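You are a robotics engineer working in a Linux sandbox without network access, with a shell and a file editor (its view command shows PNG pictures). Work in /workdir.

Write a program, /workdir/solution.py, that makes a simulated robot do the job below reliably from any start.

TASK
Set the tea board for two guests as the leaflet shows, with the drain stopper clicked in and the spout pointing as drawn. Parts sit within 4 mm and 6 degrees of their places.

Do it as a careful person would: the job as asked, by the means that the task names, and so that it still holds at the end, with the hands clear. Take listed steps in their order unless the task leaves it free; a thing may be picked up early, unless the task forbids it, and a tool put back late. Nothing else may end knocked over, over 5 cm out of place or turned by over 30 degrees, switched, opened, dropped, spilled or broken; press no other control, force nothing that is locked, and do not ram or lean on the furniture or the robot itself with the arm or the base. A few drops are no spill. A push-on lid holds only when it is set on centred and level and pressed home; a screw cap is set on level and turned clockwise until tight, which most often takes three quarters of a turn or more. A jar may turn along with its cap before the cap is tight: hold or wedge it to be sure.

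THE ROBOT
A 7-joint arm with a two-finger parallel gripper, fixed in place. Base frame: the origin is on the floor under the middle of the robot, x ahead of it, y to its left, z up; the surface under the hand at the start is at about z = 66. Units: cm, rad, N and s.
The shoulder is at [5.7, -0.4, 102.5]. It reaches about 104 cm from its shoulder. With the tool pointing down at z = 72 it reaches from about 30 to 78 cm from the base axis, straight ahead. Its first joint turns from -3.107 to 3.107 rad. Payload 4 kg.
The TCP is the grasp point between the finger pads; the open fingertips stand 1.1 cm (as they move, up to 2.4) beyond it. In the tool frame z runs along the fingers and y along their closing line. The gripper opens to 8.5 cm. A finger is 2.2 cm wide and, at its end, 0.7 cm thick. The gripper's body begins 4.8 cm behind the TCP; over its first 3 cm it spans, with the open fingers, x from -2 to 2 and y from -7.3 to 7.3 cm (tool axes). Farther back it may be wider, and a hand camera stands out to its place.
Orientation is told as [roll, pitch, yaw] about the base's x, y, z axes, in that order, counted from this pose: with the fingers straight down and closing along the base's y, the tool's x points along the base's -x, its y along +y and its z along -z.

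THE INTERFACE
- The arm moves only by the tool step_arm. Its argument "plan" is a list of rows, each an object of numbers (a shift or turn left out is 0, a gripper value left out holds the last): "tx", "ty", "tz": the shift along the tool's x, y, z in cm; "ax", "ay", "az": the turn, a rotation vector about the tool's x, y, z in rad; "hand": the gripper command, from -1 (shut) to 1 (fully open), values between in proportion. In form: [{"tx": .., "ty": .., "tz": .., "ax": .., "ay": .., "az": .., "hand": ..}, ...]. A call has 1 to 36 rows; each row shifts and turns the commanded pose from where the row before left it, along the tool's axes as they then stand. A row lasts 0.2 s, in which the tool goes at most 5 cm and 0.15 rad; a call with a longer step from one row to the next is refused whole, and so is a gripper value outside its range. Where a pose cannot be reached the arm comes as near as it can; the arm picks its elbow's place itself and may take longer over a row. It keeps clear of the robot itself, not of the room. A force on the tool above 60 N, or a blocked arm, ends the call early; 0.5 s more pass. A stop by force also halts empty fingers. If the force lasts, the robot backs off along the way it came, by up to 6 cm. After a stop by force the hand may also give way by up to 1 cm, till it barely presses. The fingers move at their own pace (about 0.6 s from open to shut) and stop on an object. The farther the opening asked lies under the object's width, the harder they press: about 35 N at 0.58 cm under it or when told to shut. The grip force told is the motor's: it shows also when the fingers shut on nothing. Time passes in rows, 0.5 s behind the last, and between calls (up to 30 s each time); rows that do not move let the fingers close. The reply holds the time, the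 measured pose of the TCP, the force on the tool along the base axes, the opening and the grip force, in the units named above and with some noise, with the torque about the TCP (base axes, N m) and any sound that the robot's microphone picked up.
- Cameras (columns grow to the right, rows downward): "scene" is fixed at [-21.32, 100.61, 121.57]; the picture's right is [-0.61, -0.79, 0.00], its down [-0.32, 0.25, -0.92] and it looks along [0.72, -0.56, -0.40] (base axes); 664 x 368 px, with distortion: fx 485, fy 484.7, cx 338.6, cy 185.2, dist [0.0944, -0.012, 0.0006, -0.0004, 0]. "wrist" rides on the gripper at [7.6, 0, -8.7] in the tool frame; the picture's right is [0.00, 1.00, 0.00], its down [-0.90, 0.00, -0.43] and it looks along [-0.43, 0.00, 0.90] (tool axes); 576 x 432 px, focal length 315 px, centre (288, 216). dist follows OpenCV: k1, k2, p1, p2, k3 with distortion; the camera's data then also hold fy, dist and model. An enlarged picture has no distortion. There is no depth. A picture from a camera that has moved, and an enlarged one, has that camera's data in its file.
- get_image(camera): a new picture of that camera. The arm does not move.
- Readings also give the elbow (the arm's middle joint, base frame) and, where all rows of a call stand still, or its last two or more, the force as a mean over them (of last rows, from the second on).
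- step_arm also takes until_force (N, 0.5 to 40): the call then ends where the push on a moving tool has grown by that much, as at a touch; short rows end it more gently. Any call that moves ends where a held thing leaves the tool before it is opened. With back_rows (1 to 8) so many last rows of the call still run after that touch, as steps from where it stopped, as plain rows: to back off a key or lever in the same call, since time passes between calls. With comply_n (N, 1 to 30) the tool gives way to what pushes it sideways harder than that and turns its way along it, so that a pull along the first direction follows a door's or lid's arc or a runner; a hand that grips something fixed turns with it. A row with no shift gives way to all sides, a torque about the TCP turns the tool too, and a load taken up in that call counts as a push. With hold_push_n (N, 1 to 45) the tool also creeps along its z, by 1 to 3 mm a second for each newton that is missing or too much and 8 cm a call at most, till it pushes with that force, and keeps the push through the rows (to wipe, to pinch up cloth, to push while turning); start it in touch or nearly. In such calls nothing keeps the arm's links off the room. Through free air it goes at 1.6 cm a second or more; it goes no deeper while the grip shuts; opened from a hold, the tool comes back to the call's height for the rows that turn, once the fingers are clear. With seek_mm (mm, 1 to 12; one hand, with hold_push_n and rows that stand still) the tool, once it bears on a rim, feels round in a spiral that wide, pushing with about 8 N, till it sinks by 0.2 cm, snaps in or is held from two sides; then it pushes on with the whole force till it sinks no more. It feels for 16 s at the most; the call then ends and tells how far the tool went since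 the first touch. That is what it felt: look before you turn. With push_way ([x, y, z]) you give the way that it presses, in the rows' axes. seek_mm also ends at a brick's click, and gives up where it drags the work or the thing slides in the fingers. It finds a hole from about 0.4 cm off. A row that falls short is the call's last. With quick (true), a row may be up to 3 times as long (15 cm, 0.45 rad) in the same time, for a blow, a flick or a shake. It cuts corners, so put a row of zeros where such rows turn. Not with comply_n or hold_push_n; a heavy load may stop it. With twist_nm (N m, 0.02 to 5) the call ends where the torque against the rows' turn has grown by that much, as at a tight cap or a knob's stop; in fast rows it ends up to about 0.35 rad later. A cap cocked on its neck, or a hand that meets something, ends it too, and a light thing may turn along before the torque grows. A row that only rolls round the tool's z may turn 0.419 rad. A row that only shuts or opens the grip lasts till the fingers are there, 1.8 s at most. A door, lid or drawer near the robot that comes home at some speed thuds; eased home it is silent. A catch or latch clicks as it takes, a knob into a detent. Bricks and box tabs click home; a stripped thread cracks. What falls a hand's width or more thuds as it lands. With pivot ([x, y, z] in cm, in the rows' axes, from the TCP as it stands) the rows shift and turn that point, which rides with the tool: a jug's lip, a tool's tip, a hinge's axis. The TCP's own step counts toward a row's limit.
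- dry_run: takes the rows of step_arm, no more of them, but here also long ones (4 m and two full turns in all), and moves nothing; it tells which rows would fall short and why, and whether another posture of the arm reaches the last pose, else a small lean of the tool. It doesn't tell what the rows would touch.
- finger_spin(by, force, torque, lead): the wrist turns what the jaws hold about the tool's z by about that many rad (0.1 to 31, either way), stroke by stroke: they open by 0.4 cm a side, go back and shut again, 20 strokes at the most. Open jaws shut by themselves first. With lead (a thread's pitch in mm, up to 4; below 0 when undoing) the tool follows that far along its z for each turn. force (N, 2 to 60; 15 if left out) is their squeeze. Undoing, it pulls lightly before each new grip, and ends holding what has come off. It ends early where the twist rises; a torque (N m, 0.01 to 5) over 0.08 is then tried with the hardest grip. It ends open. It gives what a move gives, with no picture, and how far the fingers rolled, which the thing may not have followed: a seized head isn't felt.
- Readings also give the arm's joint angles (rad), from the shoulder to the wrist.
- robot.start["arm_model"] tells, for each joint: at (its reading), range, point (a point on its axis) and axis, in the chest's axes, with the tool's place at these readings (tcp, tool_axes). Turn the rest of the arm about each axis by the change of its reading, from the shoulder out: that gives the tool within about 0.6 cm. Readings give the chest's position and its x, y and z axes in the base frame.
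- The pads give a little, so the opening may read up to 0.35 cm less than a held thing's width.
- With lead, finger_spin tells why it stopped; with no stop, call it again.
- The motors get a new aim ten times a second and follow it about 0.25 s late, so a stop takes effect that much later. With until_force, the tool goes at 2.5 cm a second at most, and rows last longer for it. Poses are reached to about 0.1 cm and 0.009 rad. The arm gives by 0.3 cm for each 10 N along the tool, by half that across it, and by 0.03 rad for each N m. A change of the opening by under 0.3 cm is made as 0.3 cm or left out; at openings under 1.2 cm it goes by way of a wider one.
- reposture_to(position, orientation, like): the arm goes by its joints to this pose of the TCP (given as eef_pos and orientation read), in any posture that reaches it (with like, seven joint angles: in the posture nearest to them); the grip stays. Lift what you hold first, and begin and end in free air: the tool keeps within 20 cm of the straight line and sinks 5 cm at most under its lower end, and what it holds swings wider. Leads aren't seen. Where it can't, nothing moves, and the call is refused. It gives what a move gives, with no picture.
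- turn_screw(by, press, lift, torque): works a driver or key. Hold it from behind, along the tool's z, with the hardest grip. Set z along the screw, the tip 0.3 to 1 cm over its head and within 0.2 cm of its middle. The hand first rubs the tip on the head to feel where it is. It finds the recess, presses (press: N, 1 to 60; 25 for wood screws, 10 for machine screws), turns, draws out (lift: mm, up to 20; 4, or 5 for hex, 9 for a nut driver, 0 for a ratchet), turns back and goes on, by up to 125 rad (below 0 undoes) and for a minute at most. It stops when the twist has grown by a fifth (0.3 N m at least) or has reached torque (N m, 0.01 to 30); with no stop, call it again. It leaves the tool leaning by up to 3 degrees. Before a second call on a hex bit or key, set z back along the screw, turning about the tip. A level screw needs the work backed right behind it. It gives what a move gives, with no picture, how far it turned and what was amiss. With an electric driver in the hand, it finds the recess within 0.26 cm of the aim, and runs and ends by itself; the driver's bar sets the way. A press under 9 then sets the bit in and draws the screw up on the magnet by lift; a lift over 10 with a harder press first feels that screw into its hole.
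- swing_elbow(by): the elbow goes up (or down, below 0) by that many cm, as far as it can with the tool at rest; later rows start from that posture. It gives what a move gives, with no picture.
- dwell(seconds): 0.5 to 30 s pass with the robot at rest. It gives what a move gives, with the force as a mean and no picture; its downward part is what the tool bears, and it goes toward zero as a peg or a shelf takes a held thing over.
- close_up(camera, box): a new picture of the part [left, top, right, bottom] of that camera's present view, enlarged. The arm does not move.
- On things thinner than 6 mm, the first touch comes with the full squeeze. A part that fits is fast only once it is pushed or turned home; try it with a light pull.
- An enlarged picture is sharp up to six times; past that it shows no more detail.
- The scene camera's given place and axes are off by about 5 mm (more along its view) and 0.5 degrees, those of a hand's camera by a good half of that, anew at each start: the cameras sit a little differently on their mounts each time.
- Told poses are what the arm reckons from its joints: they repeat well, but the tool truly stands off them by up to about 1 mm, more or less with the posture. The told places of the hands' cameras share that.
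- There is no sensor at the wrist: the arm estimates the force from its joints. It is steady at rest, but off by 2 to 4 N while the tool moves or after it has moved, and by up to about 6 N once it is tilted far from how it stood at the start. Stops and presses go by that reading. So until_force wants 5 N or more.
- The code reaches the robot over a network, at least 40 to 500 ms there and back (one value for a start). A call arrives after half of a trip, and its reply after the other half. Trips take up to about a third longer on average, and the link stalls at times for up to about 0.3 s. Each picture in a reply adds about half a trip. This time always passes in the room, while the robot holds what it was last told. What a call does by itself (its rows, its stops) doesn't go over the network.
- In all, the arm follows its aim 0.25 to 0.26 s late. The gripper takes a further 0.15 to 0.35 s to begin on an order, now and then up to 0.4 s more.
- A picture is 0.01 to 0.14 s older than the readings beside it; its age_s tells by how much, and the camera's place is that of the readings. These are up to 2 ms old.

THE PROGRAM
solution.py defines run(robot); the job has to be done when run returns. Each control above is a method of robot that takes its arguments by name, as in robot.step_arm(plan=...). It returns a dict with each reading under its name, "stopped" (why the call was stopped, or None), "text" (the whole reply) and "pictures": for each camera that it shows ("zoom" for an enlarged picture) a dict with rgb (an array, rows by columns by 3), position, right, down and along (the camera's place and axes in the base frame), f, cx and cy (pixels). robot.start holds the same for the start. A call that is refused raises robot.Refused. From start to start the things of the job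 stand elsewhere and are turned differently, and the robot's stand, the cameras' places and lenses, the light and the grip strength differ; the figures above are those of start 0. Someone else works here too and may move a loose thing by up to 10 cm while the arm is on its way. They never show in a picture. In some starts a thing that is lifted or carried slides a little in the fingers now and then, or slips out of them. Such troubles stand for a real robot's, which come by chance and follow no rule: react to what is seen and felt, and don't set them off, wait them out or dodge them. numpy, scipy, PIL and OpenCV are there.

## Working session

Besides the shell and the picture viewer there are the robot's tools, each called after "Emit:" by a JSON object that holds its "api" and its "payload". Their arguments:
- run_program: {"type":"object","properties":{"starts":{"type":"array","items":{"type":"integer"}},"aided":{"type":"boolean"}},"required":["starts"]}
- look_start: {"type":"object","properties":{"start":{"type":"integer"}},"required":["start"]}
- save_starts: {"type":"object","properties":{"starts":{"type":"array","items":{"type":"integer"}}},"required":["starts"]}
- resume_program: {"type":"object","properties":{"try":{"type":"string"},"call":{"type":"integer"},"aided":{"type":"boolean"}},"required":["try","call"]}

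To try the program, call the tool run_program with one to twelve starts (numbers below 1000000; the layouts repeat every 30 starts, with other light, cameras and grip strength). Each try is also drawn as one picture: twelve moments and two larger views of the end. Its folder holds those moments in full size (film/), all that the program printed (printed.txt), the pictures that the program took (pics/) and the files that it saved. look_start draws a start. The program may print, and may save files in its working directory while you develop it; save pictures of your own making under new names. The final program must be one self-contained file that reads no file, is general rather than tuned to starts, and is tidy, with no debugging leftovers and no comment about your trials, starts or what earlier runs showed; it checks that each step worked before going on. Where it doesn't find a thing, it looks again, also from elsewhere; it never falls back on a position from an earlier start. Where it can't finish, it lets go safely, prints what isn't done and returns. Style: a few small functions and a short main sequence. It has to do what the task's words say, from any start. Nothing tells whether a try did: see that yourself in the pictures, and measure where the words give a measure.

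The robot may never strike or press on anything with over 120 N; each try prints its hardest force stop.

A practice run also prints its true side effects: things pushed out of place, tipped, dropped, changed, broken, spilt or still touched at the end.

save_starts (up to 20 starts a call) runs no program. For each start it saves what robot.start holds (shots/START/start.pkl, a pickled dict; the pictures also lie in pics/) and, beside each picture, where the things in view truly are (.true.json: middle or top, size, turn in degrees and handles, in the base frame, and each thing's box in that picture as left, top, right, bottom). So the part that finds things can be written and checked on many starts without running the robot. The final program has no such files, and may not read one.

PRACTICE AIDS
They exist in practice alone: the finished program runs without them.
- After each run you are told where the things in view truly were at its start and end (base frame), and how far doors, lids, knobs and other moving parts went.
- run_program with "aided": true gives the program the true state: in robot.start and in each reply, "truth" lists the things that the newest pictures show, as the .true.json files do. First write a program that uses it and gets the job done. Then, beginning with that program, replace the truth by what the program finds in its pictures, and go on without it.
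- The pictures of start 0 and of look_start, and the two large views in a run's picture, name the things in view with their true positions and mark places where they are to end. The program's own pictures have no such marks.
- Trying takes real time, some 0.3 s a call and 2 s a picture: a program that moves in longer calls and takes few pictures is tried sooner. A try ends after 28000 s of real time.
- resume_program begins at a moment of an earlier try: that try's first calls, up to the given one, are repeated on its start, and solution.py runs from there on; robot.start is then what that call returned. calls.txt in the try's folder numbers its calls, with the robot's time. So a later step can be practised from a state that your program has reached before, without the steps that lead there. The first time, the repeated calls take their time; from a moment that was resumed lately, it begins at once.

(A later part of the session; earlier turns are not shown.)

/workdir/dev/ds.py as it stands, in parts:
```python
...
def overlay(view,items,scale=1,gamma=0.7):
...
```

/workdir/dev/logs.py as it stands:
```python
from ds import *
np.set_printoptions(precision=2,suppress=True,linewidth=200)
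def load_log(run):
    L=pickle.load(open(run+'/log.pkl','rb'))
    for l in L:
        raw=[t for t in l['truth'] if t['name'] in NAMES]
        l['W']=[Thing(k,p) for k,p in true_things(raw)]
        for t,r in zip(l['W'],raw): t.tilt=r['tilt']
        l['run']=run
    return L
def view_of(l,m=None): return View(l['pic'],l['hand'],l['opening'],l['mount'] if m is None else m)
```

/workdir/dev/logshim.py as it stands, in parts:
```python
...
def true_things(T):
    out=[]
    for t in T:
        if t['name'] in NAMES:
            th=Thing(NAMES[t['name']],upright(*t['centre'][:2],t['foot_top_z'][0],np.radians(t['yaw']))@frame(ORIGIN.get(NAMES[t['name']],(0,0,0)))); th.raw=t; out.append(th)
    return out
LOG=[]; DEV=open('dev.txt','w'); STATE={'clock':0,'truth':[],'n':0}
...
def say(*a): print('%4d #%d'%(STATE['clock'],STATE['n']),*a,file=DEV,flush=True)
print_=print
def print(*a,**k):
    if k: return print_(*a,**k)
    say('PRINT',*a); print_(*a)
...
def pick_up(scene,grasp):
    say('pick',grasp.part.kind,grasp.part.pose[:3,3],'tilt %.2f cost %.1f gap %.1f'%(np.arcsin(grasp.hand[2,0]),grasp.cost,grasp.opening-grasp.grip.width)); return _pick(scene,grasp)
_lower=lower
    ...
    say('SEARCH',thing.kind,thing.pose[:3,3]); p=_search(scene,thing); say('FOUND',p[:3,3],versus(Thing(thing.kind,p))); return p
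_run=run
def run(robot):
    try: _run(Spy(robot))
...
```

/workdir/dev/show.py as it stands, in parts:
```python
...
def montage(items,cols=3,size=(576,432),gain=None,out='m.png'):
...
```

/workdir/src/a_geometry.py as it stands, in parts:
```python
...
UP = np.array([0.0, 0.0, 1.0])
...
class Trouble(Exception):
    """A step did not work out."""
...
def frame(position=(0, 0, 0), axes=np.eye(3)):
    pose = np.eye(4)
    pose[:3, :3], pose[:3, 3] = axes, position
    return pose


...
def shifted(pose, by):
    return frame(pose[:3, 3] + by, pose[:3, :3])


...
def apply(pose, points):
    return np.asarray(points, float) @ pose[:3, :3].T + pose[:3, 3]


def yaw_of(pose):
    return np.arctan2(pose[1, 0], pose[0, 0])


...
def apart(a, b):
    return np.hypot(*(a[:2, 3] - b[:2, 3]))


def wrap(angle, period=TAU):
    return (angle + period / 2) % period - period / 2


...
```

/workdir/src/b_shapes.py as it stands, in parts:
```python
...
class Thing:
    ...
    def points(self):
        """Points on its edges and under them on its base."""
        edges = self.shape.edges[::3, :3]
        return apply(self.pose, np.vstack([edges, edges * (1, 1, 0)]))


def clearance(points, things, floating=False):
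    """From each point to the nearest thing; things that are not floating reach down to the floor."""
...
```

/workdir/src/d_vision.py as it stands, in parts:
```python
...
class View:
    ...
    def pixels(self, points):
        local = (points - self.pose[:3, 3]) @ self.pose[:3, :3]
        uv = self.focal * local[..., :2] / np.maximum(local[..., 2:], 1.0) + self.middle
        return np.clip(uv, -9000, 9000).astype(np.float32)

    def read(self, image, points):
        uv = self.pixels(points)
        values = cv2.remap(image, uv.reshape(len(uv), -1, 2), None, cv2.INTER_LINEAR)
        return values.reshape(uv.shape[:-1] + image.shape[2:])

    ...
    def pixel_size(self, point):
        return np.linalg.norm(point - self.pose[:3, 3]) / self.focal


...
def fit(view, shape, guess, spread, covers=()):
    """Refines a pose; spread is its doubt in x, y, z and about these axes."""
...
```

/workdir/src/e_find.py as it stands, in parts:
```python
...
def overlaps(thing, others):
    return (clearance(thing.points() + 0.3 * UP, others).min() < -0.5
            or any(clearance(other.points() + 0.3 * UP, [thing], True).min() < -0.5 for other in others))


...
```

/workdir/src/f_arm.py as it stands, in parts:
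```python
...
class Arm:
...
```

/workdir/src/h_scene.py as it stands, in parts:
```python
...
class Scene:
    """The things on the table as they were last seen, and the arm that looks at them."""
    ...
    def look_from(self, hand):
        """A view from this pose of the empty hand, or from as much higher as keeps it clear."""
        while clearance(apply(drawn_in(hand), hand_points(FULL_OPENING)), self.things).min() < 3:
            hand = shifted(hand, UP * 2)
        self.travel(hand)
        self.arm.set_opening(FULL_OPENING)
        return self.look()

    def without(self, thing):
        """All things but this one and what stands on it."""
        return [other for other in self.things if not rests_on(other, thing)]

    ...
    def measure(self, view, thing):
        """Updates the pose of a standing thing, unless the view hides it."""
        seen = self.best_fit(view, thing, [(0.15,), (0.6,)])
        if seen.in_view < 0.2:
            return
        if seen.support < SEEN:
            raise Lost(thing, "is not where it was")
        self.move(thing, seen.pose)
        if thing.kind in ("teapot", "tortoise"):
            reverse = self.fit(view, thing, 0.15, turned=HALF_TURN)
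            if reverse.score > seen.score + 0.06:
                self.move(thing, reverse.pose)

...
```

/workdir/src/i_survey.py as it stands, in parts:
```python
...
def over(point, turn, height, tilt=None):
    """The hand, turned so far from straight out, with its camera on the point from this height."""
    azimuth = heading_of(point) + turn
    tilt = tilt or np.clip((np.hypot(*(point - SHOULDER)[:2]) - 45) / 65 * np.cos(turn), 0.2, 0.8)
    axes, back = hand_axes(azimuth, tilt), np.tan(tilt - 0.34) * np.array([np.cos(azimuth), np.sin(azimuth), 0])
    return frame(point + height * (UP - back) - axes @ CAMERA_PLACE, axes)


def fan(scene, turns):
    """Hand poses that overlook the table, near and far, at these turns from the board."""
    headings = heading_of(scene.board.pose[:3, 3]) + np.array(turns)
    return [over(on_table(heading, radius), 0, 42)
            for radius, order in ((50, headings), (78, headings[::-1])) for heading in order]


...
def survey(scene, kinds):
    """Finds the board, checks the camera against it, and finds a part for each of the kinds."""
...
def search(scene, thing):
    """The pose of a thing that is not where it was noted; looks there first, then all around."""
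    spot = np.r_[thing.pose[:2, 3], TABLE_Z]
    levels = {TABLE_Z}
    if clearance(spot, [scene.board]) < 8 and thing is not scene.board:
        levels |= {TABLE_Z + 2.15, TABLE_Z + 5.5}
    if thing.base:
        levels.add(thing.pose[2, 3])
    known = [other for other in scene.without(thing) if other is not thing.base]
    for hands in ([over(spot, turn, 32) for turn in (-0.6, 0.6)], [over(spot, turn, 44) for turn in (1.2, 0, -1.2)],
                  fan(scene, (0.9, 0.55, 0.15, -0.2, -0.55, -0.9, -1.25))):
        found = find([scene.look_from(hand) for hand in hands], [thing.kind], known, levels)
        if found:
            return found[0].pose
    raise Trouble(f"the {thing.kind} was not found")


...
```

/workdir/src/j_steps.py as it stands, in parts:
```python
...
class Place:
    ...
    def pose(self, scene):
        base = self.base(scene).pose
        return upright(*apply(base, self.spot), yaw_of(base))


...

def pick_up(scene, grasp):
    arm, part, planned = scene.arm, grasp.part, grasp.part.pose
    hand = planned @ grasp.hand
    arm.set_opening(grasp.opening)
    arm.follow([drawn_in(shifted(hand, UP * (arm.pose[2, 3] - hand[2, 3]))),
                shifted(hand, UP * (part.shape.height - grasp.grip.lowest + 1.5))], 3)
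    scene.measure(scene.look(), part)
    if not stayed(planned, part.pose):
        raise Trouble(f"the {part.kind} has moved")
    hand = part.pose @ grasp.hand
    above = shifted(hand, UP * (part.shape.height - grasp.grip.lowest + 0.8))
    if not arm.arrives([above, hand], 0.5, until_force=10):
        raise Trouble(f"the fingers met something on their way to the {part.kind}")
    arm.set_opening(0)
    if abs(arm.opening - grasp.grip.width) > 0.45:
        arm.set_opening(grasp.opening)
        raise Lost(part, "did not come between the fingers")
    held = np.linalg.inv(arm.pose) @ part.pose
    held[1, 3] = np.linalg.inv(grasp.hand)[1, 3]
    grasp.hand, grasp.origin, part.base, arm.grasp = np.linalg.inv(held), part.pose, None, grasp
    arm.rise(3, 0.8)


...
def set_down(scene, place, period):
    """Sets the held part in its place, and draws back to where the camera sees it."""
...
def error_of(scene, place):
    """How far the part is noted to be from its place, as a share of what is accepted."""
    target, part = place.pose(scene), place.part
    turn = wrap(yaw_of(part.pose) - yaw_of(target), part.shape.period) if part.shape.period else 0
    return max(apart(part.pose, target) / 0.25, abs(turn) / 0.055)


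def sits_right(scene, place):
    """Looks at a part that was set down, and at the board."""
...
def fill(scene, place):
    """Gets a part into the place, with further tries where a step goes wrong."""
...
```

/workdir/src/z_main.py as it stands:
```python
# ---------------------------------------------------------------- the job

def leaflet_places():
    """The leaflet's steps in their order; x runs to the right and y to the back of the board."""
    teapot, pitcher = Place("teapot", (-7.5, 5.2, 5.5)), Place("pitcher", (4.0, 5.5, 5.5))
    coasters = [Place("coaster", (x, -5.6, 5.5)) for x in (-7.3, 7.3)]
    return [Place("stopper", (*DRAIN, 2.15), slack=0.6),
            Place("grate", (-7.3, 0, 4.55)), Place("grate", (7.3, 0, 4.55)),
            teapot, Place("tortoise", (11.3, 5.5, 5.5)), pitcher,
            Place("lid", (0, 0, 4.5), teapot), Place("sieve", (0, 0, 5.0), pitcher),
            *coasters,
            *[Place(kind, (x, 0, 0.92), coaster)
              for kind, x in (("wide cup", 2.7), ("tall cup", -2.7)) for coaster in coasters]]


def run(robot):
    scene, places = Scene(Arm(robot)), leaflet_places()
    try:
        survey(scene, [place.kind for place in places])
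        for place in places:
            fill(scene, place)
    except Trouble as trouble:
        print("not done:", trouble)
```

View /workdir/m.png

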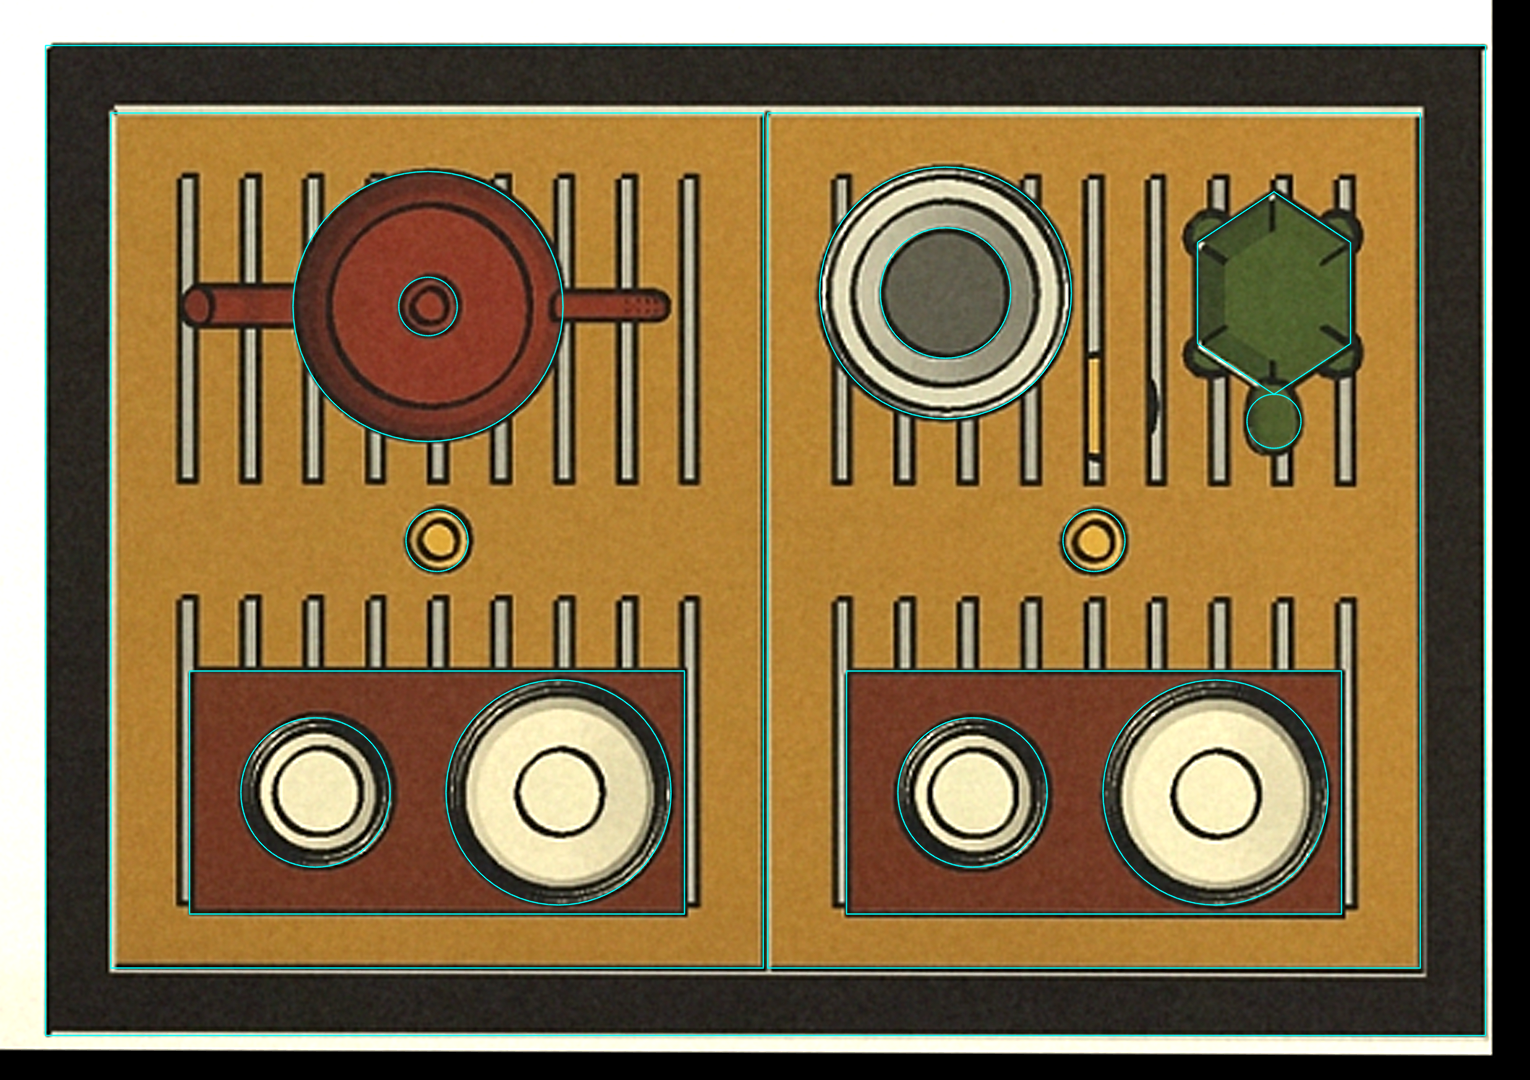

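```bash
cd /workdir; python3 - <<'E'
def edit(p,*pairs):
    s=open(p).read()
    for a,b in pairs:
        assert a in s,(p,a)
        s=s.replace(a,b)
    open(p,'w').write(s)
edit('src/e_find.py',('''    return (clearance(thing.points() + 0.3 * UP, others).min() < -0.5
            or any(clearance(other.points() + 0.3 * UP, [thing], True).min() < -0.5 for other in others))
''','''    return (clearance(thing.points() + 0.3 * UP, others).min() < -0.5
            or any(clearance(other.pose[:3, 3] + 0.5 * UP, [thing], True) < 0 for other in others))
'''))
edit('src/h_scene.py',("seen.in_view < 0.2:","seen.in_view < 0.28:"))
edit('src/i_survey.py',('''def fan(scene, turns):''','''def beside(point, height):
    """Hand poses that see the point from its left, from above and from its right."""
    hand = over(point, 0, height)
    return [shifted(hand, side * height * hand[:3, 1]) for side in (-0.3, 0, 0.3)]


def fan(scene, turns):'''),
('''    for hands in ([over(spot, turn, 32) for turn in (-0.6, 0.6)], [over(spot, turn, 44) for turn in (1.2, 0, -1.2)],
                  fan(scene, (0.9, 0.55, 0.15, -0.2, -0.55, -0.9, -1.25))):''',
'''    for hands in (beside(spot, 32), beside(spot, 45), fan(scene, (0.9, 0.55, 0.15, -0.2, -0.55, -0.9, -1.25))):'''))
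edit('src/j_steps.py',('''            pick_up(scene, grasp)
            set_down(scene, place, period)
            if not sits_right(scene, place):
                raise Trouble(f"the {place.kind} does not sit right")
''','''            if not (place.part and place.part.base and sits_right(scene, place)):
                pick_up(scene, grasp)
                set_down(scene, place, period)
                if not sits_right(scene, place):
                    raise Trouble(f"the {place.kind} does not sit right")
'''))
s=open('src/z_main.py').read()
s=s[:s.index("def run(robot)")]+'''def misplaced(scene, places):
    """Looks over the board from its left, above and its right; gives the places that are not right."""
    views = [scene.look_from(hand) for hand in beside(scene.board.pose[:3, 3], 32)]
    attest(views, scene.board, scene.without(scene.board))
    wrong = []
    for place in places:
        if place.kind != "stopper":
            others = [thing for thing in scene.things if thing is not place.part]
            if attest(views, place.part, others) < 0.3 or error_of(scene, place) > 1.4:
                wrong.append(place)
    return wrong


def run(robot):
    scene, places = Scene(Arm(robot)), leaflet_places()
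    to_do = list(places)
    try:
        survey(scene, [place.kind for place in places])
        for _ in range(3):
            while to_do:
                fill(scene, to_do[0])
                to_do.pop(0)
            to_do = misplaced(scene, places)
            if not to_do:
                return
    except Trouble as trouble:
        print(trouble)
    print("not done:", ", ".join(place.kind for place in to_do))
'''
open('src/z_main.py','w').write(s)
edit('dev/logshim.py',('''_run=run
''','''_mis=misplaced
def misplaced(scene,places):
    global attest
    _att=attest; sc=[]
    def attest(*a): sc.append(_att(*a)); return sc[-1]
    w=_mis(scene,places); attest=_att
    say('FINAL',[p.kind for p in w],[(p.kind[:4],round(float(s),2),round(float(error_of(scene,p)),1)) for p,s in zip(places[1:],sc[1:])])
    T={}
    for l in LOG[-3:]:
        for t in true_things(l['truth']): T[t.kind,round(t.pose[0,3]),round(t.pose[1,3])]=t
    T=list(T.values())
    if T:
        b=[t for t in T if t.kind=='board'][0]; out=[]
        for p in places:
            spot=np.array(p.spot)+(p.on.spot if p.on else 0); c=[t for t in T if t.kind==p.kind]
            if not c: continue
            t=min(c,key=lambda t:apart(t.pose,b.pose@frame(spot))); rel=np.linalg.inv(b.pose)@t.pose
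            out.append((p.kind,np.hypot(*(rel[:2,3]-spot[:2])),abs(rel[2,3]-spot[2]),abs(np.degrees(wrap(yaw_of(rel),t.shape.period or 1e-6))),t.raw['tilt']))
        say('TRUE',' '.join('%s %.2f/%.2f/%d/%d'%o for o in out))
        print_('worst',len(out),*['%s %.2f'%(max(out,key=lambda o:o[i])[0],max(o[i] for o in out)) for i in (1,2,3,4)])
    return w
_run=run
'''),("'tilt %.2f cost %.1f gap %.1f'%(","'grip %.1f'%grasp.grip.cost,'tilt %.2f cost %.1f gap %.1f'%("))
E
dev/build.sh dev/logshim.py
```

```text
(no output)
```

Emit:
{"api": "run_program", "payload": {"starts": [1,3,4,5,7,8,10,11], "aided": true}}

```text
start 1: the program ran to its end; ended at 560 s after 319 calls; force stops 0; side effects: none; picture: runs/016_start1/film.png
truly, at the start (base frame, cm): draining tea board middle [55.5, 37.0, 68.7], turned -90.0 degrees; bamboo grate middle [52.3, 69.7, 67.4], turned 49.0 degrees; twin coaster middle [60.6, 10.3, 66.6], turned -90.0 degrees; tall aroma cup middle [38.9, 50.7, 68.6], turned -78.0 degrees; wide tasting cup middle [38.6, 33.8, 67.5], turned -89.0 degrees; bamboo grate middle [76.4, -8.0, 67.4], turned -92.0 degrees; twin coaster middle [74.5, 18.3, 66.6], turned -94.0 degrees; tall aroma cup middle [38.5, 43.8, 68.6], turned -79.0 degrees; wide tasting cup middle [39.6, 24.2, 67.5], turned -5.0 degrees; clay teapot middle [51.5, 12.1, 68.5], turned -90.0 degrees; clay teapot lid middle [44.1, 9.0, 67.4], turned -90.0 degrees; sharing pitcher middle [60.9, 0.3, 69.3], turned -93.0 degrees; leaf sieve middle [48.6, -2.2, 67.3], turned 56.0 degrees; clay tortoise middle [58.2, -10.1, 67.3], turned 0.0 degrees; drain stopper middle [39.5, 16.9, 66.9], turned 88.0 degrees
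truly, at the end (base frame, cm): draining tea board middle [55.5, 37.0, 68.7], turned -90.0 degrees; bamboo grate middle [55.4, 29.6, 71.9], turned 90.0 degrees; twin coaster middle [49.9, 44.4, 72.1], turned -89.0 degrees; tall aroma cup middle [50.0, 47.2, 75.0], turned -69.0 degrees; wide tasting cup middle [49.9, 41.7, 73.9], turned -89.0 degrees; bamboo grate middle [55.6, 44.4, 71.9], turned -90.0 degrees; twin coaster middle [50.0, 29.8, 72.1], turned -89.0 degrees; tall aroma cup middle [50.1, 32.5, 75.0], turned -59.0 degrees; wide tasting cup middle [50.1, 27.0, 73.9], turned 4.0 degrees; clay teapot middle [60.6, 44.4, 74.0], turned -89.0 degrees; clay teapot lid middle [60.6, 44.4, 77.2], turned 61.0 degrees; sharing pitcher middle [61.0, 33.0, 74.8], turned -63.0 degrees; leaf sieve middle [60.9, 33.1, 77.8], turned 126.0 degrees; clay tortoise middle [60.7, 25.8, 72.7], turned -90.0 degrees; drain stopper middle [58.5, 29.5, 69.1], turned 85.0 degrees; leaflet middle [85.6, 48.5, 79.3], turned -81.0 degrees
worst 14 tortoise 0.36 lid 0.20 coaster 1.00 stopper 0.00
worst 14 tortoise 0.36 lid 0.20 coaster 1.00 stopper 0.00
worst 14 tortoise 0.36 lid 0.20 coaster 1.00 stopper 0.00
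not done: pitcher, coaster

start 3: the program ran to its end; ended at 547 s after 330 calls; force stops 0; side effects: none; picture: runs/016_start3/film.png
truly, at the start (base frame, cm): draining tea board middle [55.5, 37.0, 68.7], turned -90.0 degrees; bamboo grate middle [52.5, 68.9, 67.4], turned -100.0 degrees; twin coaster middle [61.1, 13.7, 66.6], turned -87.0 degrees; tall aroma cup middle [38.9, 52.9, 68.6], turned -117.0 degrees; wide tasting cup middle [39.2, 35.4, 67.5], turned -3.0 degrees; bamboo grate middle [74.0, -8.5, 67.4], turned -90.0 degrees; twin coaster middle [73.4, 14.1, 66.6], turned -9.0 degrees; tall aroma cup middle [37.6, 42.6, 68.6], turned -53.0 degrees; wide tasting cup middle [39.9, 24.4, 67.5], turned -101.0 degrees; clay teapot middle [52.3, 11.6, 68.5], turned -89.0 degrees; clay teapot lid middle [67.9, 3.3, 67.4], turned -143.0 degrees; sharing pitcher middle [59.3, -0.4, 69.3], turned -87.0 degrees; leaf sieve middle [48.4, 0.6, 67.3], turned 22.0 degrees; clay tortoise middle [75.6, 2.4, 67.3], turned -81.0 degrees; drain stopper middle [42.3, 16.5, 66.9], turned -149.0 degrees
truly, at the end (base frame, cm): draining tea board middle [55.5, 37.0, 68.7], turned -90.0 degrees; bamboo grate middle [55.4, 29.6, 71.9], turned -90.0 degrees; twin coaster middle [49.9, 29.7, 72.1], turned -90.0 degrees; tall aroma cup middle [49.9, 47.2, 75.0], turned -107.0 degrees; wide tasting cup middle [49.8, 27.1, 73.9], turned 57.0 degrees; bamboo grate middle [55.4, 44.4, 71.9], turned -90.0 degrees; twin coaster middle [49.9, 44.5, 72.1], turned 90.0 degrees; tall aroma cup middle [49.9, 32.5, 75.0], turned -33.0 degrees; wide tasting cup middle [49.8, 41.8, 73.9], turned -81.0 degrees; clay teapot middle [60.7, 44.5, 74.0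], turned -90.0 degrees; clay teapot lid middle [60.7, 44.5, 77.2], turned -103.0 degrees; sharing pitcher middle [61.1, 33.0, 74.8], turned -56.0 degrees; leaf sieve middle [61.2, 33.0, 77.8], turned 91.0 degrees; clay tortoise middle [60.5, 25.6, 72.7], turned -90.0 degrees; drain stopper middle [58.5, 29.5, 69.1], turned -137.0 degrees; leaflet middle [86.2, 45.0, 79.3], turned -83.0 degrees
the grate is not where it was
worst 14 wide cup 0.22 lid 0.20 wide cup 0.00 stopper 0.00
worst 14 wide cup 0.22 lid 0.20 wide cup 0.00 stopper 0.00
worst 14 wide cup 0.22 lid 0.20 wide cup 0.00 stopper 0.00
not done: pitcher, coaster

start 4: the program ran to its end; ended at 509 s after 319 calls; force stops 0; side effects: none; picture: runs/016_start4/film.png
truly, at the start (base frame, cm): draining tea board middle [55.5, 42.0, 68.7], turned -90.0 degrees; bamboo grate middle [63.2, 70.9, 67.4], turned -163.0 degrees; twin coaster middle [61.2, 16.9, 66.6], turned -81.0 degrees; tall aroma cup middle [40.5, 61.7, 68.6], turned 166.0 degrees; wide tasting cup middle [74.8, 44.5, 67.5], turned 165.0 degrees; bamboo grate middle [74.9, -1.9, 67.4], turned -78.0 degrees; twin coaster middle [71.9, 18.0, 66.6], turned -51.0 degrees; tall aroma cup middle [38.0, 41.8, 68.6], turned -55.0 degrees; wide tasting cup middle [38.4, 30.0, 67.5], turned 172.0 degrees; clay teapot middle [51.5, 16.7, 68.5], turned -85.0 degrees; clay teapot lid middle [42.4, 18.1, 67.4], turned -93.0 degrees; sharing pitcher middle [59.3, 6.5, 69.3], turned -90.0 degrees; leaf sieve middle [50.8, 6.3, 67.3], turned -84.0 degrees; clay tortoise middle [57.9, -2.4, 67.3], turned -51.0 degrees; drain stopper middle [43.5, 8.3, 66.9], turned -35.0 degrees
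truly, at the end (base frame, cm): draining tea board middle [55.5, 42.0, 68.7], turned -90.0 degrees; bamboo grate middle [55.4, 34.6, 71.9], turned -90.0 degrees; twin coaster middle [49.9, 34.7, 72.1], turned -91.0 degrees; tall aroma cup middle [50.0, 37.5, 75.0], turned 176.0 degrees; wide tasting cup middle [49.9, 32.1, 73.9], turned 135.0 degrees; bamboo grate middle [55.4, 49.4, 71.9], turned -90.0 degrees; twin coaster middle [49.9, 49.4, 72.1], turned 90.0 degrees; tall aroma cup middle [49.9, 52.2, 75.0], turned -35.0 degrees; wide tasting cup middle [49.8, 46.7, 73.9], turned -177.0 degrees; clay teapot middle [60.8, 49.6, 74.0], turned -89.0 degrees; clay teapot lid middle [60.8, 49.5, 77.2], turned 48.0 degrees; sharing pitcher middle [61.1, 38.0, 74.8], turned -70.0 degrees; leaf sieve middle [61.1, 38.0, 77.8], turned -65.0 degrees; clay tortoise middle [60.5, 30.7, 72.7], turned -90.0 degrees; drain stopper middle [58.5, 34.5, 69.1], turned -15.0 degrees; leaflet middle [91.4, 48.8, 79.3], turned -87.0 degrees
worst 14 tall cup 0.20 lid 0.20 coaster 1.00 stopper 0.00
worst 14 tall cup 0.20 lid 0.20 coaster 1.00 stopper 0.00
worst 14 tall cup 0.20 lid 0.20 coaster 1.00 stopper 0.00
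not done: pitcher, coaster

start 5: the program ran to its end; ended at 519 s after 325 calls; force stops 0; side effects: none; picture: runs/016_start5/film.png
truly, at the start (base frame, cm): draining tea board middle [55.5, 27.0, 68.7], turned -90.0 degrees; bamboo grate middle [56.0, 55.1, 67.4], turned -81.0 degrees; twin coaster middle [60.5, 2.5, 66.6], turned -90.0 degrees; tall aroma cup middle [41.5, 57.0, 68.6], turned -14.0 degrees; wide tasting cup middle [37.4, 26.4, 67.5], turned 149.0 degrees; bamboo grate middle [77.0, -14.6, 67.4], turned 58.0 degrees; twin coaster middle [74.1, 3.3, 66.6], turned 12.0 degrees; tall aroma cup middle [40.5, 40.0, 68.6], turned -91.0 degrees; wide tasting cup middle [36.7, 18.3, 67.5], turned -89.0 degrees; clay teapot middle [49.7, 2.4, 68.5], turned -81.0 degrees; clay teapot lid middle [41.7, 4.0, 67.4], turned -10.0 degrees; sharing pitcher middle [59.0, -8.0, 69.3], turned -91.0 degrees; leaf sieve middle [45.4, -8.3, 67.3], turned -2.0 degrees; clay tortoise middle [53.4, -15.2, 67.3], turned -86.0 degrees; drain stopper middle [40.5, 9.6, 66.9], turned 102.0 degrees
truly, at the end (base frame, cm): draining tea board middle [55.5, 27.0, 68.7], turned -90.0 degrees; bamboo grate middle [55.4, 19.6, 71.9], turned -90.0 degrees; twin coaster middle [49.9, 19.8, 72.1], turned -90.0 degrees; tall aroma cup middle [50.0, 37.2, 75.0], turned -2.0 degrees; wide tasting cup middle [50.0, 31.8, 73.9], turned 148.0 degrees; bamboo grate middle [55.4, 34.4, 71.9], turned 90.0 degrees; twin coaster middle [50.0, 34.4, 72.1], turned 90.0 degrees; tall aroma cup middle [50.0, 22.6, 75.0], turned -50.0 degrees; wide tasting cup middle [49.9, 17.1, 73.9], turned -99.0 degrees; clay teapot middle [60.6, 34.4, 74.0], turned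 -89.0 degrees; clay teapot lid middle [60.7, 34.3, 77.2], turned -29.0 degrees; sharing pitcher middle [61.0, 23.1, 74.8], turned -61.0 degrees; leaf sieve middle [61.1, 22.9, 77.8], turned 29.0 degrees; clay tortoise middle [60.6, 15.7, 72.7], turned -90.0 degrees; drain stopper middle [58.5, 19.5, 69.1], turned 67.0 degrees; leaflet middle [82.0, 36.8, 79.3], turned -89.0 degrees
worst 14 tortoise 0.25 lid 0.20 teapot 1.00 stopper 0.00
worst 14 tortoise 0.25 lid 0.20 teapot 1.00 stopper 0.00
worst 14 tortoise 0.25 lid 0.20 teapot 1.00 stopper 0.00
not done: pitcher, coaster, coaster

start 7: the program ran to its end; ended at 586 s after 317 calls; force stops 0; side effects: none; picture: runs/016_start7/film.png
truly, at the start (base frame, cm): draining tea board middle [55.5, 42.0, 68.7], turned -90.0 degrees; bamboo grate middle [61.1, 73.1, 67.4], turned 105.0 degrees; twin coaster middle [61.6, 17.4, 66.6], turned -96.0 degrees; tall aroma cup middle [40.5, 55.7, 68.6], turned 161.0 degrees; wide tasting cup middle [39.5, 43.3, 67.5], turned -70.0 degrees; bamboo grate middle [73.8, -2.8, 67.4], turned -92.0 degrees; twin coaster middle [75.1, 24.5, 66.6], turned 154.0 degrees; tall aroma cup middle [42.0, 72.2, 68.6], turned 62.0 degrees; wide tasting cup middle [37.5, 27.6, 67.5], turned -76.0 degrees; clay teapot middle [52.5, 15.7, 68.5], turned -98.0 degrees; clay teapot lid middle [70.8, 35.6, 67.4], turned 150.0 degrees; sharing pitcher middle [74.4, 12.8, 69.3], turned 12.0 degrees; leaf sieve middle [50.0, 5.5, 67.3], turned -90.0 degrees; clay tortoise middle [55.2, -2.2, 67.3], turned 15.0 degrees; drain stopper middle [42.6, 14.6, 66.9], turned 154.0 degrees
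truly, at the end (base frame, cm): draining tea board middle [55.5, 42.0, 68.7], turned -90.0 degrees; bamboo grate middle [55.4, 34.6, 71.9], turned 90.0 degrees; twin coaster middle [49.9, 49.5, 72.1], turned -90.0 degrees; tall aroma cup middle [49.9, 52.2, 75.0], turned -158.0 degrees; wide tasting cup middle [50.0, 32.0, 73.9], turned -49.0 degrees; bamboo grate middle [55.5, 49.4, 71.9], turned -90.0 degrees; twin coaster middle [50.0, 34.8, 72.1], turned -90.0 degrees; tall aroma cup middle [50.1, 37.5, 75.0], turned 72.0 degrees; wide tasting cup middle [49.9, 46.8, 73.9], turned -65.0 degrees; clay teapot middle [60.6, 49.6, 74.0], turned -90.0 degrees; clay teapot lid middle [60.7, 49.6, 77.2], turned 170.0 degrees; sharing pitcher middle [61.0, 38.0, 74.8], turned 32.0 degrees; leaf sieve middle [61.0, 38.1, 77.8], turned 10.0 degrees; clay tortoise middle [60.6, 30.6, 72.7], turned -90.0 degrees; drain stopper middle [58.5, 34.5, 69.1], turned 163.0 degrees; leaflet middle [88.9, 54.1, 79.3], turned -79.0 degrees
worst 14 tortoise 0.27 lid 0.20 tall cup 0.00 stopper 0.00
worst 14 tortoise 0.27 lid 0.20 tall cup 0.00 stopper 0.00
worst 14 tortoise 0.27 lid 0.20 tall cup 0.00 stopper 0.00
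not done: pitcher, coaster

start 8: the program ran to its end; ended at 636 s after 317 calls; force stops 0; side effects: none; picture: runs/016_start8/film.png
truly, at the start (base frame, cm): draining tea board middle [60.5, 37.0, 68.7], turned -90.0 degrees; bamboo grate middle [57.5, 67.0, 67.4], turned 152.0 degrees; twin coaster middle [87.9, 10.8, 66.6], turned 45.0 degrees; tall aroma cup middle [41.9, 48.0, 68.6], turned -102.0 degrees; wide tasting cup middle [45.0, 18.4, 67.5], turned 84.0 degrees; bamboo grate middle [82.8, -6.5, 67.4], turned -91.0 degrees; twin coaster middle [74.7, 10.4, 66.6], turned -103.0 degrees; tall aroma cup middle [41.5, 39.8, 68.6], turned -180.0 degrees; wide tasting cup middle [43.6, 32.7, 67.5], turned -57.0 degrees; clay teapot middle [63.0, 11.2, 68.5], turned 7.0 degrees; clay teapot lid middle [52.7, 16.0, 67.4], turned -107.0 degrees; sharing pitcher middle [61.3, 0.4, 69.3], turned -82.0 degrees; leaf sieve middle [53.7, 0.1, 67.3], turned -90.0 degrees; clay tortoise middle [64.9, -7.9, 67.3], turned -122.0 degrees; drain stopper middle [61.6, 17.8, 66.9], turned -160.0 degrees
truly, at the end (base frame, cm): draining tea board middle [60.5, 37.0, 68.7], turned -90.0 degrees; bamboo grate middle [60.4, 29.6, 71.9], turned 90.0 degrees; twin coaster middle [55.0, 29.6, 72.1], turned -90.0 degrees; tall aroma cup middle [55.1, 32.2, 75.0], turned -82.0 degrees; wide tasting cup middle [54.8, 41.5, 73.9], turned 94.0 degrees; bamboo grate middle [60.6, 44.4, 71.9], turned -90.0 degrees; twin coaster middle [54.9, 44.2, 72.1], turned -90.0 degrees; tall aroma cup middle [54.9, 47.0, 75.0], turned -159.0 degrees; wide tasting cup middle [55.0, 26.9, 73.9], turned -7.0 degrees; clay teapot middle [65.7, 44.5, 74.0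], turned -90.0 degrees; clay teapot lid middle [65.8, 44.5, 77.2], turned -137.0 degrees; sharing pitcher middle [66.0, 33.0, 74.8], turned -51.0 degrees; leaf sieve middle [66.1, 33.1, 77.8], turned -101.0 degrees; clay tortoise middle [65.6, 25.7, 72.7], turned -90.0 degrees; drain stopper middle [63.5, 29.5, 69.1], turned 132.0 degrees; leaflet middle [90.9, 42.5, 79.3], turned -78.0 degrees
worst 14 tall cup 0.28 lid 0.20 wide cup 0.00 stopper 0.00
worst 14 tall cup 0.28 lid 0.20 wide cup 0.00 stopper 0.00
worst 14 tall cup 0.28 lid 0.20 wide cup 0.00 stopper 0.00
not done: pitcher, coaster

start 10: the program ran to its end; ended at 578 s after 338 calls; force stops 0; side effects: none; picture: runs/016_start10/film.png
truly, at the start (base frame, cm): draining tea board middle [50.5, 37.0, 68.7], turned -90.0 degrees; bamboo grate middle [51.9, 68.9, 67.4], turned 69.0 degrees; twin coaster middle [55.5, 12.5, 66.6], turned -90.0 degrees; tall aroma cup middle [31.9, 49.7, 68.6], turned -174.0 degrees; wide tasting cup middle [34.2, 35.5, 67.5], turned -89.0 degrees; bamboo grate middle [70.3, -9.1, 67.4], turned -95.0 degrees; twin coaster middle [64.2, 8.5, 66.6], turned 110.0 degrees; tall aroma cup middle [35.5, 42.4, 68.6], turned -77.0 degrees; wide tasting cup middle [34.4, 24.0, 67.5], turned -89.0 degrees; clay teapot middle [47.2, 12.0, 68.5], turned -87.0 degrees; clay teapot lid middle [38.6, 10.5, 67.4], turned 153.0 degrees; sharing pitcher middle [53.2, 1.2, 69.3], turned -72.0 degrees; leaf sieve middle [45.1, 0.4, 67.3], turned -91.0 degrees; clay tortoise middle [49.1, -8.3, 67.3], turned 45.0 degrees; drain stopper middle [34.7, 18.0, 66.9], turned 151.0 degrees
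truly, at the end (base frame, cm): draining tea board middle [50.5, 37.0, 68.7], turned -90.0 degrees; bamboo grate middle [50.4, 29.6, 71.9], turned 90.0 degrees; twin coaster middle [44.9, 29.7, 72.1], turned -90.0 degrees; tall aroma cup middle [44.9, 47.2, 75.0], turned -164.0 degrees; wide tasting cup middle [44.8, 41.7, 73.9], turned -70.0 degrees; bamboo grate middle [50.4, 44.4, 71.9], turned -90.0 degrees; twin coaster middle [44.9, 44.5, 72.1], turned -90.0 degrees; tall aroma cup middle [44.9, 32.5, 75.0], turned -6.0 degrees; wide tasting cup middle [44.8, 27.0, 73.9], turned -78.0 degrees; clay teapot middle [55.6, 44.4, 74.0], turned -89.0 degrees; clay teapot lid middle [55.8, 44.3, 77.2], turned 104.0 degrees; sharing pitcher middle [55.8, 33.1, 74.8], turned -45.0 degrees; leaf sieve middle [55.8, 33.1, 77.8], turned -61.0 degrees; clay tortoise middle [55.5, 25.6, 72.7], turned -90.0 degrees; leaflet middle [76.8, 39.7, 79.3], turned -95.0 degrees
the grate has moved
the grate is not where it was
worst 14 pitcher 0.22 lid 0.20 teapot 1.00 stopper 0.00
worst 14 pitcher 0.22 lid 0.20 teapot 1.00 stopper 0.00
worst 14 pitcher 0.22 lid 0.20 teapot 1.00 stopper 0.00
not done: pitcher, coaster

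start 11: the program ran to its end; ended at 618 s after 354 calls; force stops 0; side effects: none; picture: runs/016_start11/film.png
truly, at the start (base frame, cm): draining tea board middle [55.5, 32.0, 68.7], turned -90.0 degrees; bamboo grate middle [56.2, 63.0, 67.4], turned -110.0 degrees; twin coaster middle [62.1, 3.6, 66.6], turned -75.0 degrees; tall aroma cup middle [38.3, 46.4, 68.6], turned 55.0 degrees; wide tasting cup middle [39.8, 30.0, 67.5], turned -68.0 degrees; bamboo grate middle [74.4, -14.2, 67.4], turned -70.0 degrees; twin coaster middle [77.1, 6.7, 66.6], turned -125.0 degrees; tall aroma cup middle [39.4, 39.7, 68.6], turned 97.0 degrees; wide tasting cup middle [38.3, 20.1, 67.5], turned -99.0 degrees; clay teapot middle [51.3, 6.7, 68.5], turned -81.0 degrees; clay teapot lid middle [40.7, 11.7, 67.4], turned -86.0 degrees; sharing pitcher middle [71.8, 17.0, 69.3], turned 0.0 degrees; leaf sieve middle [52.1, -4.0, 67.3], turned -91.0 degrees; clay tortoise middle [57.8, -13.5, 67.3], turned -77.0 degrees; drain stopper middle [43.9, -2.7, 66.9], turned 101.0 degrees; leaflet middle [81.7, 44.8, 79.3], turned -93.0 degrees
truly, at the end (base frame, cm): draining tea board middle [55.5, 32.0, 68.7], turned -90.0 degrees; bamboo grate middle [55.4, 24.7, 71.9], turned -90.0 degrees; twin coaster middle [49.8, 39.5, 72.1], turned 90.0 degrees; tall aroma cup middle [50.0, 27.6, 75.0], turned 66.0 degrees; wide tasting cup middle [49.9, 36.8, 73.9], turned -48.0 degrees; bamboo grate middle [55.4, 39.4, 71.9], turned -90.0 degrees; twin coaster middle [49.9, 24.9, 72.1], turned -90.0 degrees; tall aroma cup middle [49.8, 42.2, 75.0], turned 113.0 degrees; wide tasting cup middle [49.8, 22.2, 73.9], turned -99.0 degrees; clay teapot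 middle [60.6, 39.4, 74.0], turned -89.0 degrees; clay teapot lid middle [60.6, 39.4, 77.2], turned 15.0 degrees; sharing pitcher middle [61.1, 28.1, 74.8], turned 20.0 degrees; leaf sieve middle [61.1, 28.1, 77.8], turned -61.0 degrees; clay tortoise middle [60.6, 20.7, 72.7], turned -90.0 degrees; drain stopper middle [58.5, 24.5, 69.1], turned 126.0 degrees; leaflet middle [81.7, 44.8, 79.3], turned -93.0 degrees
the teapot slipped out of the fingers
the coaster is not where it was
worst 14 tortoise 0.25 lid 0.20 teapot 1.00 stopper 0.00
worst 14 tortoise 0.25 lid 0.20 teapot 1.00 stopper 0.00
worst 14 tortoise 0.25 lid 0.20 teapot 1.00 stopper 0.00
not done: pitcher, coaster, coaster
```

```bash
cd /workdir; for s in 1 3 7; do grep -A8 "pick tortoise" runs/016_start$s/dev.txt | cut -c10-200; done; grep -h -m1 FINAL runs/016_*/dev.txt | cut -c10-330 | tr -d "'" ; grep -h -m1 TRUE runs/016_*/dev.txt | cut -c10- | sed 's#/[0-9.]*/[0-9]*/0##g'
```

```text
 pick tortoise [58.31 -9.54 66.  ] grip 0.0 tilt 0.00 cost 4.5 gap 1.8
     pick_up tortoise ok ['0.79/1.0', '0.80/1.0', '0.72/1.0'] moved [ 0.02 -0.06  0.  ] err [ 0.13 -0.15  0.01] yaw 0.3 true tilt 0
     held tortoise ok ['0.73/0.8', '0.75/0.8', '0.75/0.8'] moved [ 0.06 -0.09  0.  ] lean 0.5 err [-0.13 -0.06  0.03] yaw -0.1 true tilt 0 w 3.47
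     line_up board ok ['0.96/0.1', '0.96/0.1'] moved [0. 0. 0.] err [ 0.11 -0.07  0.01] yaw 0.0 true tilt 0
     touch True [0.09 0.05 0.03] [ 0.45  1.02  0.03  1.21 -0.02  0.92 -0.43]
     sits_right board ok ['0.92/0.3', '0.92/0.3'] moved [-0.01  0.01 -0.  ] err [ 0.11 -0.06  0.  ] yaw -0.1 true tilt 0
     sits_right tortoise ok ['0.80/1.0', '0.80/1.0', '0.74/1.0'] moved [ 0.14  0.03 -0.  ] err [-0.03 -0.09 -0.  ] yaw 0.0 true tilt 0
     sits tortoise True 0.95
     approach pitcher ok ['0.89/0.9', '0.89/0.9'] moved [-0.05  0.07  0.01] err [ 0.15 -0.1   0.01] yaw 0.0 true tilt 0
 pick tortoise [76.18  2.55 66.  ] grip 0.0 tilt 0.15 cost 4.3 gap 1.8
     pick_up tortoise ok ['0.89/1.0', '0.89/1.0', '0.75/1.0'] moved [-0.09 -0.01  0.  ] err [-0.16  0.04  0.  ] yaw 0.3 true tilt 0
     held tortoise ok ['0.81/0.8', '0.82/0.8', '0.70/0.8'] moved [-0.03  0.07 -0.  ] lean 0.4 err [-0.13  0.04  0.01] yaw -0.0 true tilt 0 w 3.44
     line_up board ok ['0.88/0.1', '0.93/0.1'] moved [0. 0. 0.] err [ 0.04 -0.02 -0.03] yaw -0.0 true tilt 0
     touch True [-0.   -0.01  0.03] [ 0.5   0.94  0.06  1.41  0.03  0.65 -0.49]
     sits_right board ok ['0.95/0.3', '0.95/0.3'] moved [-0.06  0.02  0.  ] err [-0.02  0.   -0.03] yaw -0.1 true tilt 0
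     sits_right tortoise ok ['0.80/1.0', '0.80/1.0', '0.74/1.0'] moved [ 0.11 -0.06 -0.  ] err [-0.09  0.02 -0.03] yaw -0.4 true tilt 0
     sits tortoise True 0.52
     approach pitcher ok ['0.90/0.9', '0.90/0.9'] moved [-0.05  0.04  0.  ] err [-0.07  0.1   0.  ] yaw 0.0 true tilt 0
 pick tortoise [55.02 -1.66 66.  ] grip 0.0 tilt 0.00 cost 4.5 gap 1.8
     pick_up tortoise ok ['0.80/1.0', '0.80/1.0', '0.71/1.0'] moved [ 0.01 -0.09  0.01] err [ 0.   -0.19  0.01] yaw -0.1 true tilt 0
     held tortoise ok ['0.81/0.8', '0.82/0.8', '0.82/0.8'] moved [-0.06  0.05  0.04] lean 0.3 err [-0.18 -0.07 -0.02] yaw 0.4 true tilt 0 w 3.44
     line_up board ok ['0.96/0.2', '0.97/0.2'] moved [0. 0. 0.] err [-0.02 -0.07 -0.02] yaw 0.0 true tilt 0
     touch True [ 0.05 -0.    0.05] [ 0.45  1.08 -0.13  1.09  0.13  0.99 -0.58]
     sits_right board ok ['0.96/0.3', '0.96/0.3'] moved [0.   0.04 0.  ] err [-0.02 -0.03 -0.02] yaw -0.1 true tilt 0
     sits_right tortoise ok ['0.83/1.0', '0.83/1.0', '0.69/1.0'] moved [ 0.17 -0.1  -0.  ] err [-0.07 -0.04 -0.02] yaw -0.1 true tilt 0
     sits tortoise True 0.95
     approach pitcher ok ['0.86/0.9', '0.86/0.9'] moved [-0.01 -0.02  0.  ] err [ 0.   -0.05  0.  ] yaw 0.0 true tilt 0
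 FINAL [pitcher, coaster] [(grat, 0.88, 0.3), (grat, 0.88, 0.5), (teap, 0.73, 0.7), (tort, 0.77, 1.1), (pitc, 0.0, 0.2), (lid, 0.82, 0.3), (siev, 0.69, 0.5), (coas, 0.65, 0.6), (coas, 0.0, 0.7), (wide, 0.85, 0.2), (wide, 0.78, 0.3), (tall, 0.89, 0.3), (tall, 0.81, 0.2)]
 FINAL [pitcher, coaster] [(grat, 0.92, 0.3), (grat, 0.91, 0.5), (teap, 0.79, 0.9), (tort, 0.79, 0.8), (pitc, 0.0, 0.9), (lid, 0.87, 0.5), (siev, 0.82, 0.2), (coas, 0.68, 1.0), (coas, 0.0, 0.2), (wide, 0.86, 0.5), (wide, 0.83, 0.2), (tall, 0.9, 0.2), (tall, 0.86, 0.2)]
 FINAL [pitcher, coaster, coaster] [(grat, 0.85, 0.5), (grat, 0.83, 0.4), (teap, 0.72, 0.7), (tort, 0.75, 0.8), (pitc, 0.0, 0.3), (lid, 0.84, 0.2), (siev, 0.76, 0.4), (coas, 0.0, 0.5), (coas, 0.0, 0.3), (wide, 0.83, 0.6), (wide, 0.77, 0.6), (tall, 0.88, 0.5), (tall, 0.81, 0.1)]
 FINAL [pitcher, coaster] [(grat, 0.88, 0.5), (grat, 0.87, 0.5), (teap, 0.76, 0.2), (tort, 0.78, 0.7), (pitc, 0.0, 0.5), (lid, 0.86, 0.3), (siev, 0.79, 0.5), (coas, 0.66, 0.7), (coas, 0.0, 0.1), (wide, 0.87, 0.1), (wide, 0.82, 0.5), (tall, 0.9, 0.2), (tall, 0.84, 0.4)]
 FINAL [pitcher, coaster] [(grat, 0.84, 0.5), (grat, 0.87, 0.6), (teap, 0.73, 0.5), (tort, 0.78, 0.7), (pitc, 0.0, 0.3), (lid, 0.83, 0.1), (siev, 0.64, 0.2), (coas, 0.58, 0.5), (coas, 0.0, 0.3), (wide, 0.8, 0.4), (wide, 0.68, 0.1), (tall, 0.82, 0.2), (tall, 0.74, 0.1)]
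 FINAL [pitcher, coaster, coaster] [(grat, 0.88, 0.5), (grat, 0.84, 0.5), (teap, 0.77, 0.8), (tort, 0.77, 0.6), (pitc, 0.0, 0.2), (lid, 0.83, 0.7), (siev, 0.68, 0.6), (coas, 0.0, 0.5), (coas, 0.0, 0.6), (wide, 0.85, 0.2), (wide, 0.79, 0.1), (tall, 0.88, 0.6), (tall, 0.8, 0.3)]
 FINAL [pitcher, coaster] [(grat, 0.87, 0.3), (grat, 0.9, 0.5), (teap, 0.78, 0.5), (tort, 0.78, 1.3), (pitc, 0.0, 0.6), (lid, 0.79, 0.6), (siev, 0.7, 0.7), (coas, 0.68, 0.9), (coas, 0.0, 0.6), (wide, 0.8, 0.4), (wide, 0.76, 0.1), (tall, 0.87, 0.2), (tall, 0.77, 0.1)]
 FINAL [pitcher, coaster] [(grat, 0.92, 0.5), (grat, 0.91, 0.4), (teap, 0.81, 0.3), (tort, 0.78, 0.8), (pitc, 0.0, 0.1), (lid, 0.86, 0.6), (siev, 0.88, 0.4), (coas, 0.75, 0.4), (coas, 0.0, 0.6), (wide, 0.87, 0.2), (wide, 0.83, 0.3), (tall, 0.92, 0.3), (tall, 0.88, 0.6)]
 TRUE stopper 0.00 grate 0.14 grate 0.14 teapot 0.21 tortoise 0.36 pitcher 0.00 lid 0.14 sieve 0.14 coaster 0.10 coaster 0.14 wide cup 0.10 wide cup 0.20 tall cup 0.22 tall cup 0.22
 TRUE stopper 0.00 grate 0.14 grate 0.14 teapot 0.21 tortoise 0.18 pitcher 0.22 lid 0.22 sieve 0.22 coaster 0.20 coaster 0.00 wide cup 0.14 wide cup 0.10 tall cup 0.20 tall cup 0.10
 TRUE stopper 0.00 grate 0.14 grate 0.10 teapot 0.21 tortoise 0.25 pitcher 0.14 lid 0.14 sieve 0.14 coaster 0.22 coaster 0.20 wide cup 0.20 wide cup 0.22 tall cup 0.22 tall cup 0.22
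 TRUE stopper 0.00 grate 0.14 grate 0.14 teapot 0.08 tortoise 0.18 pitcher 0.10 lid 0.00 sieve 0.20 coaster 0.20 coaster 0.00 wide cup 0.22 wide cup 0.14 tall cup 0.20 tall cup 0.10
 TRUE stopper 0.00 grate 0.14 grate 0.14 teapot 0.10 tortoise 0.15 pitcher 0.10 lid 0.10 sieve 0.10 coaster 0.10 coaster 0.00 wide cup 0.14 wide cup 0.10 tall cup 0.20 tall cup 0.14
 TRUE stopper 0.00 grate 0.14 grate 0.14 teapot 0.21 tortoise 0.25 pitcher 0.10 lid 0.20 sieve 0.14 coaster 0.14 coaster 0.10 wide cup 0.22 wide cup 0.10 tall cup 0.22 tall cup 0.22
 TRUE stopper 0.00 grate 0.10 grate 0.14 teapot 0.10 tortoise 0.27 pitcher 0.00 lid 0.10 sieve 0.10 coaster 0.20 coaster 0.14 wide cup 0.20 wide cup 0.10 tall cup 0.20 tall cup 0.22
 TRUE stopper 0.00 grate 0.14 grate 0.14 teapot 0.08 tortoise 0.25 pitcher 0.00 lid 0.10 sieve 0.14 coaster 0.10 coaster 0.14 wide cup 0.14 wide cup 0.14 tall cup 0.00 tall cup 0.28
```

```bash
cd /workdir; cat > /tmp/a.py <<'E'
import sys; sys.path.insert(0,'dev')
from logs import *
it=[]
for s in (1,3,7):
    L=load_log(f'runs/016_start{s}')
    i=[i for i,l in enumerate(L) if l['held']=='tortoise'][0]
    for l in (L[i],L[i+1]):
        v=view_of(l); t=[t for t in l['W'] if t.kind=='tortoise'][0]
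        if s==1: print([r for r in l['truth'] if 'tort' in r['name']])
        f=fit(v,t.shape,t.pose,(.15,.15,.03,0,0,.03))
        im=overlay(v,[('tortoise',f.pose)],5); u,w=(v.pixels(apply(t.pose,(0,-.6,1.3))[None])[0]*5).astype(int); h=int(4/v.pixel_size(t.pose[:3,3])*5)
        it.append((s,cv2.getRectSubPix(im,(2*h,2*h),(float(u),float(w)))))
montage(it[::2]+it[1::2],cols=3,size=(500,500))
E
python3 /tmp/a.py
```

```text
[{'name': 'clay tortoise', 'centre': [60.7, 25.7, 75.6], 'size': [3.9, 5.8, 2.5], 'yaw': -89.0, 'tilt': 0, 'foot_top_z': [74.3, 76.8]}]
[{'name': 'clay tortoise', 'centre': [60.7, 25.8, 72.7], 'size': [3.9, 5.8, 2.5], 'yaw': -90.0, 'tilt': 0, 'foot_top_z': [71.5, 74.0]}]
```

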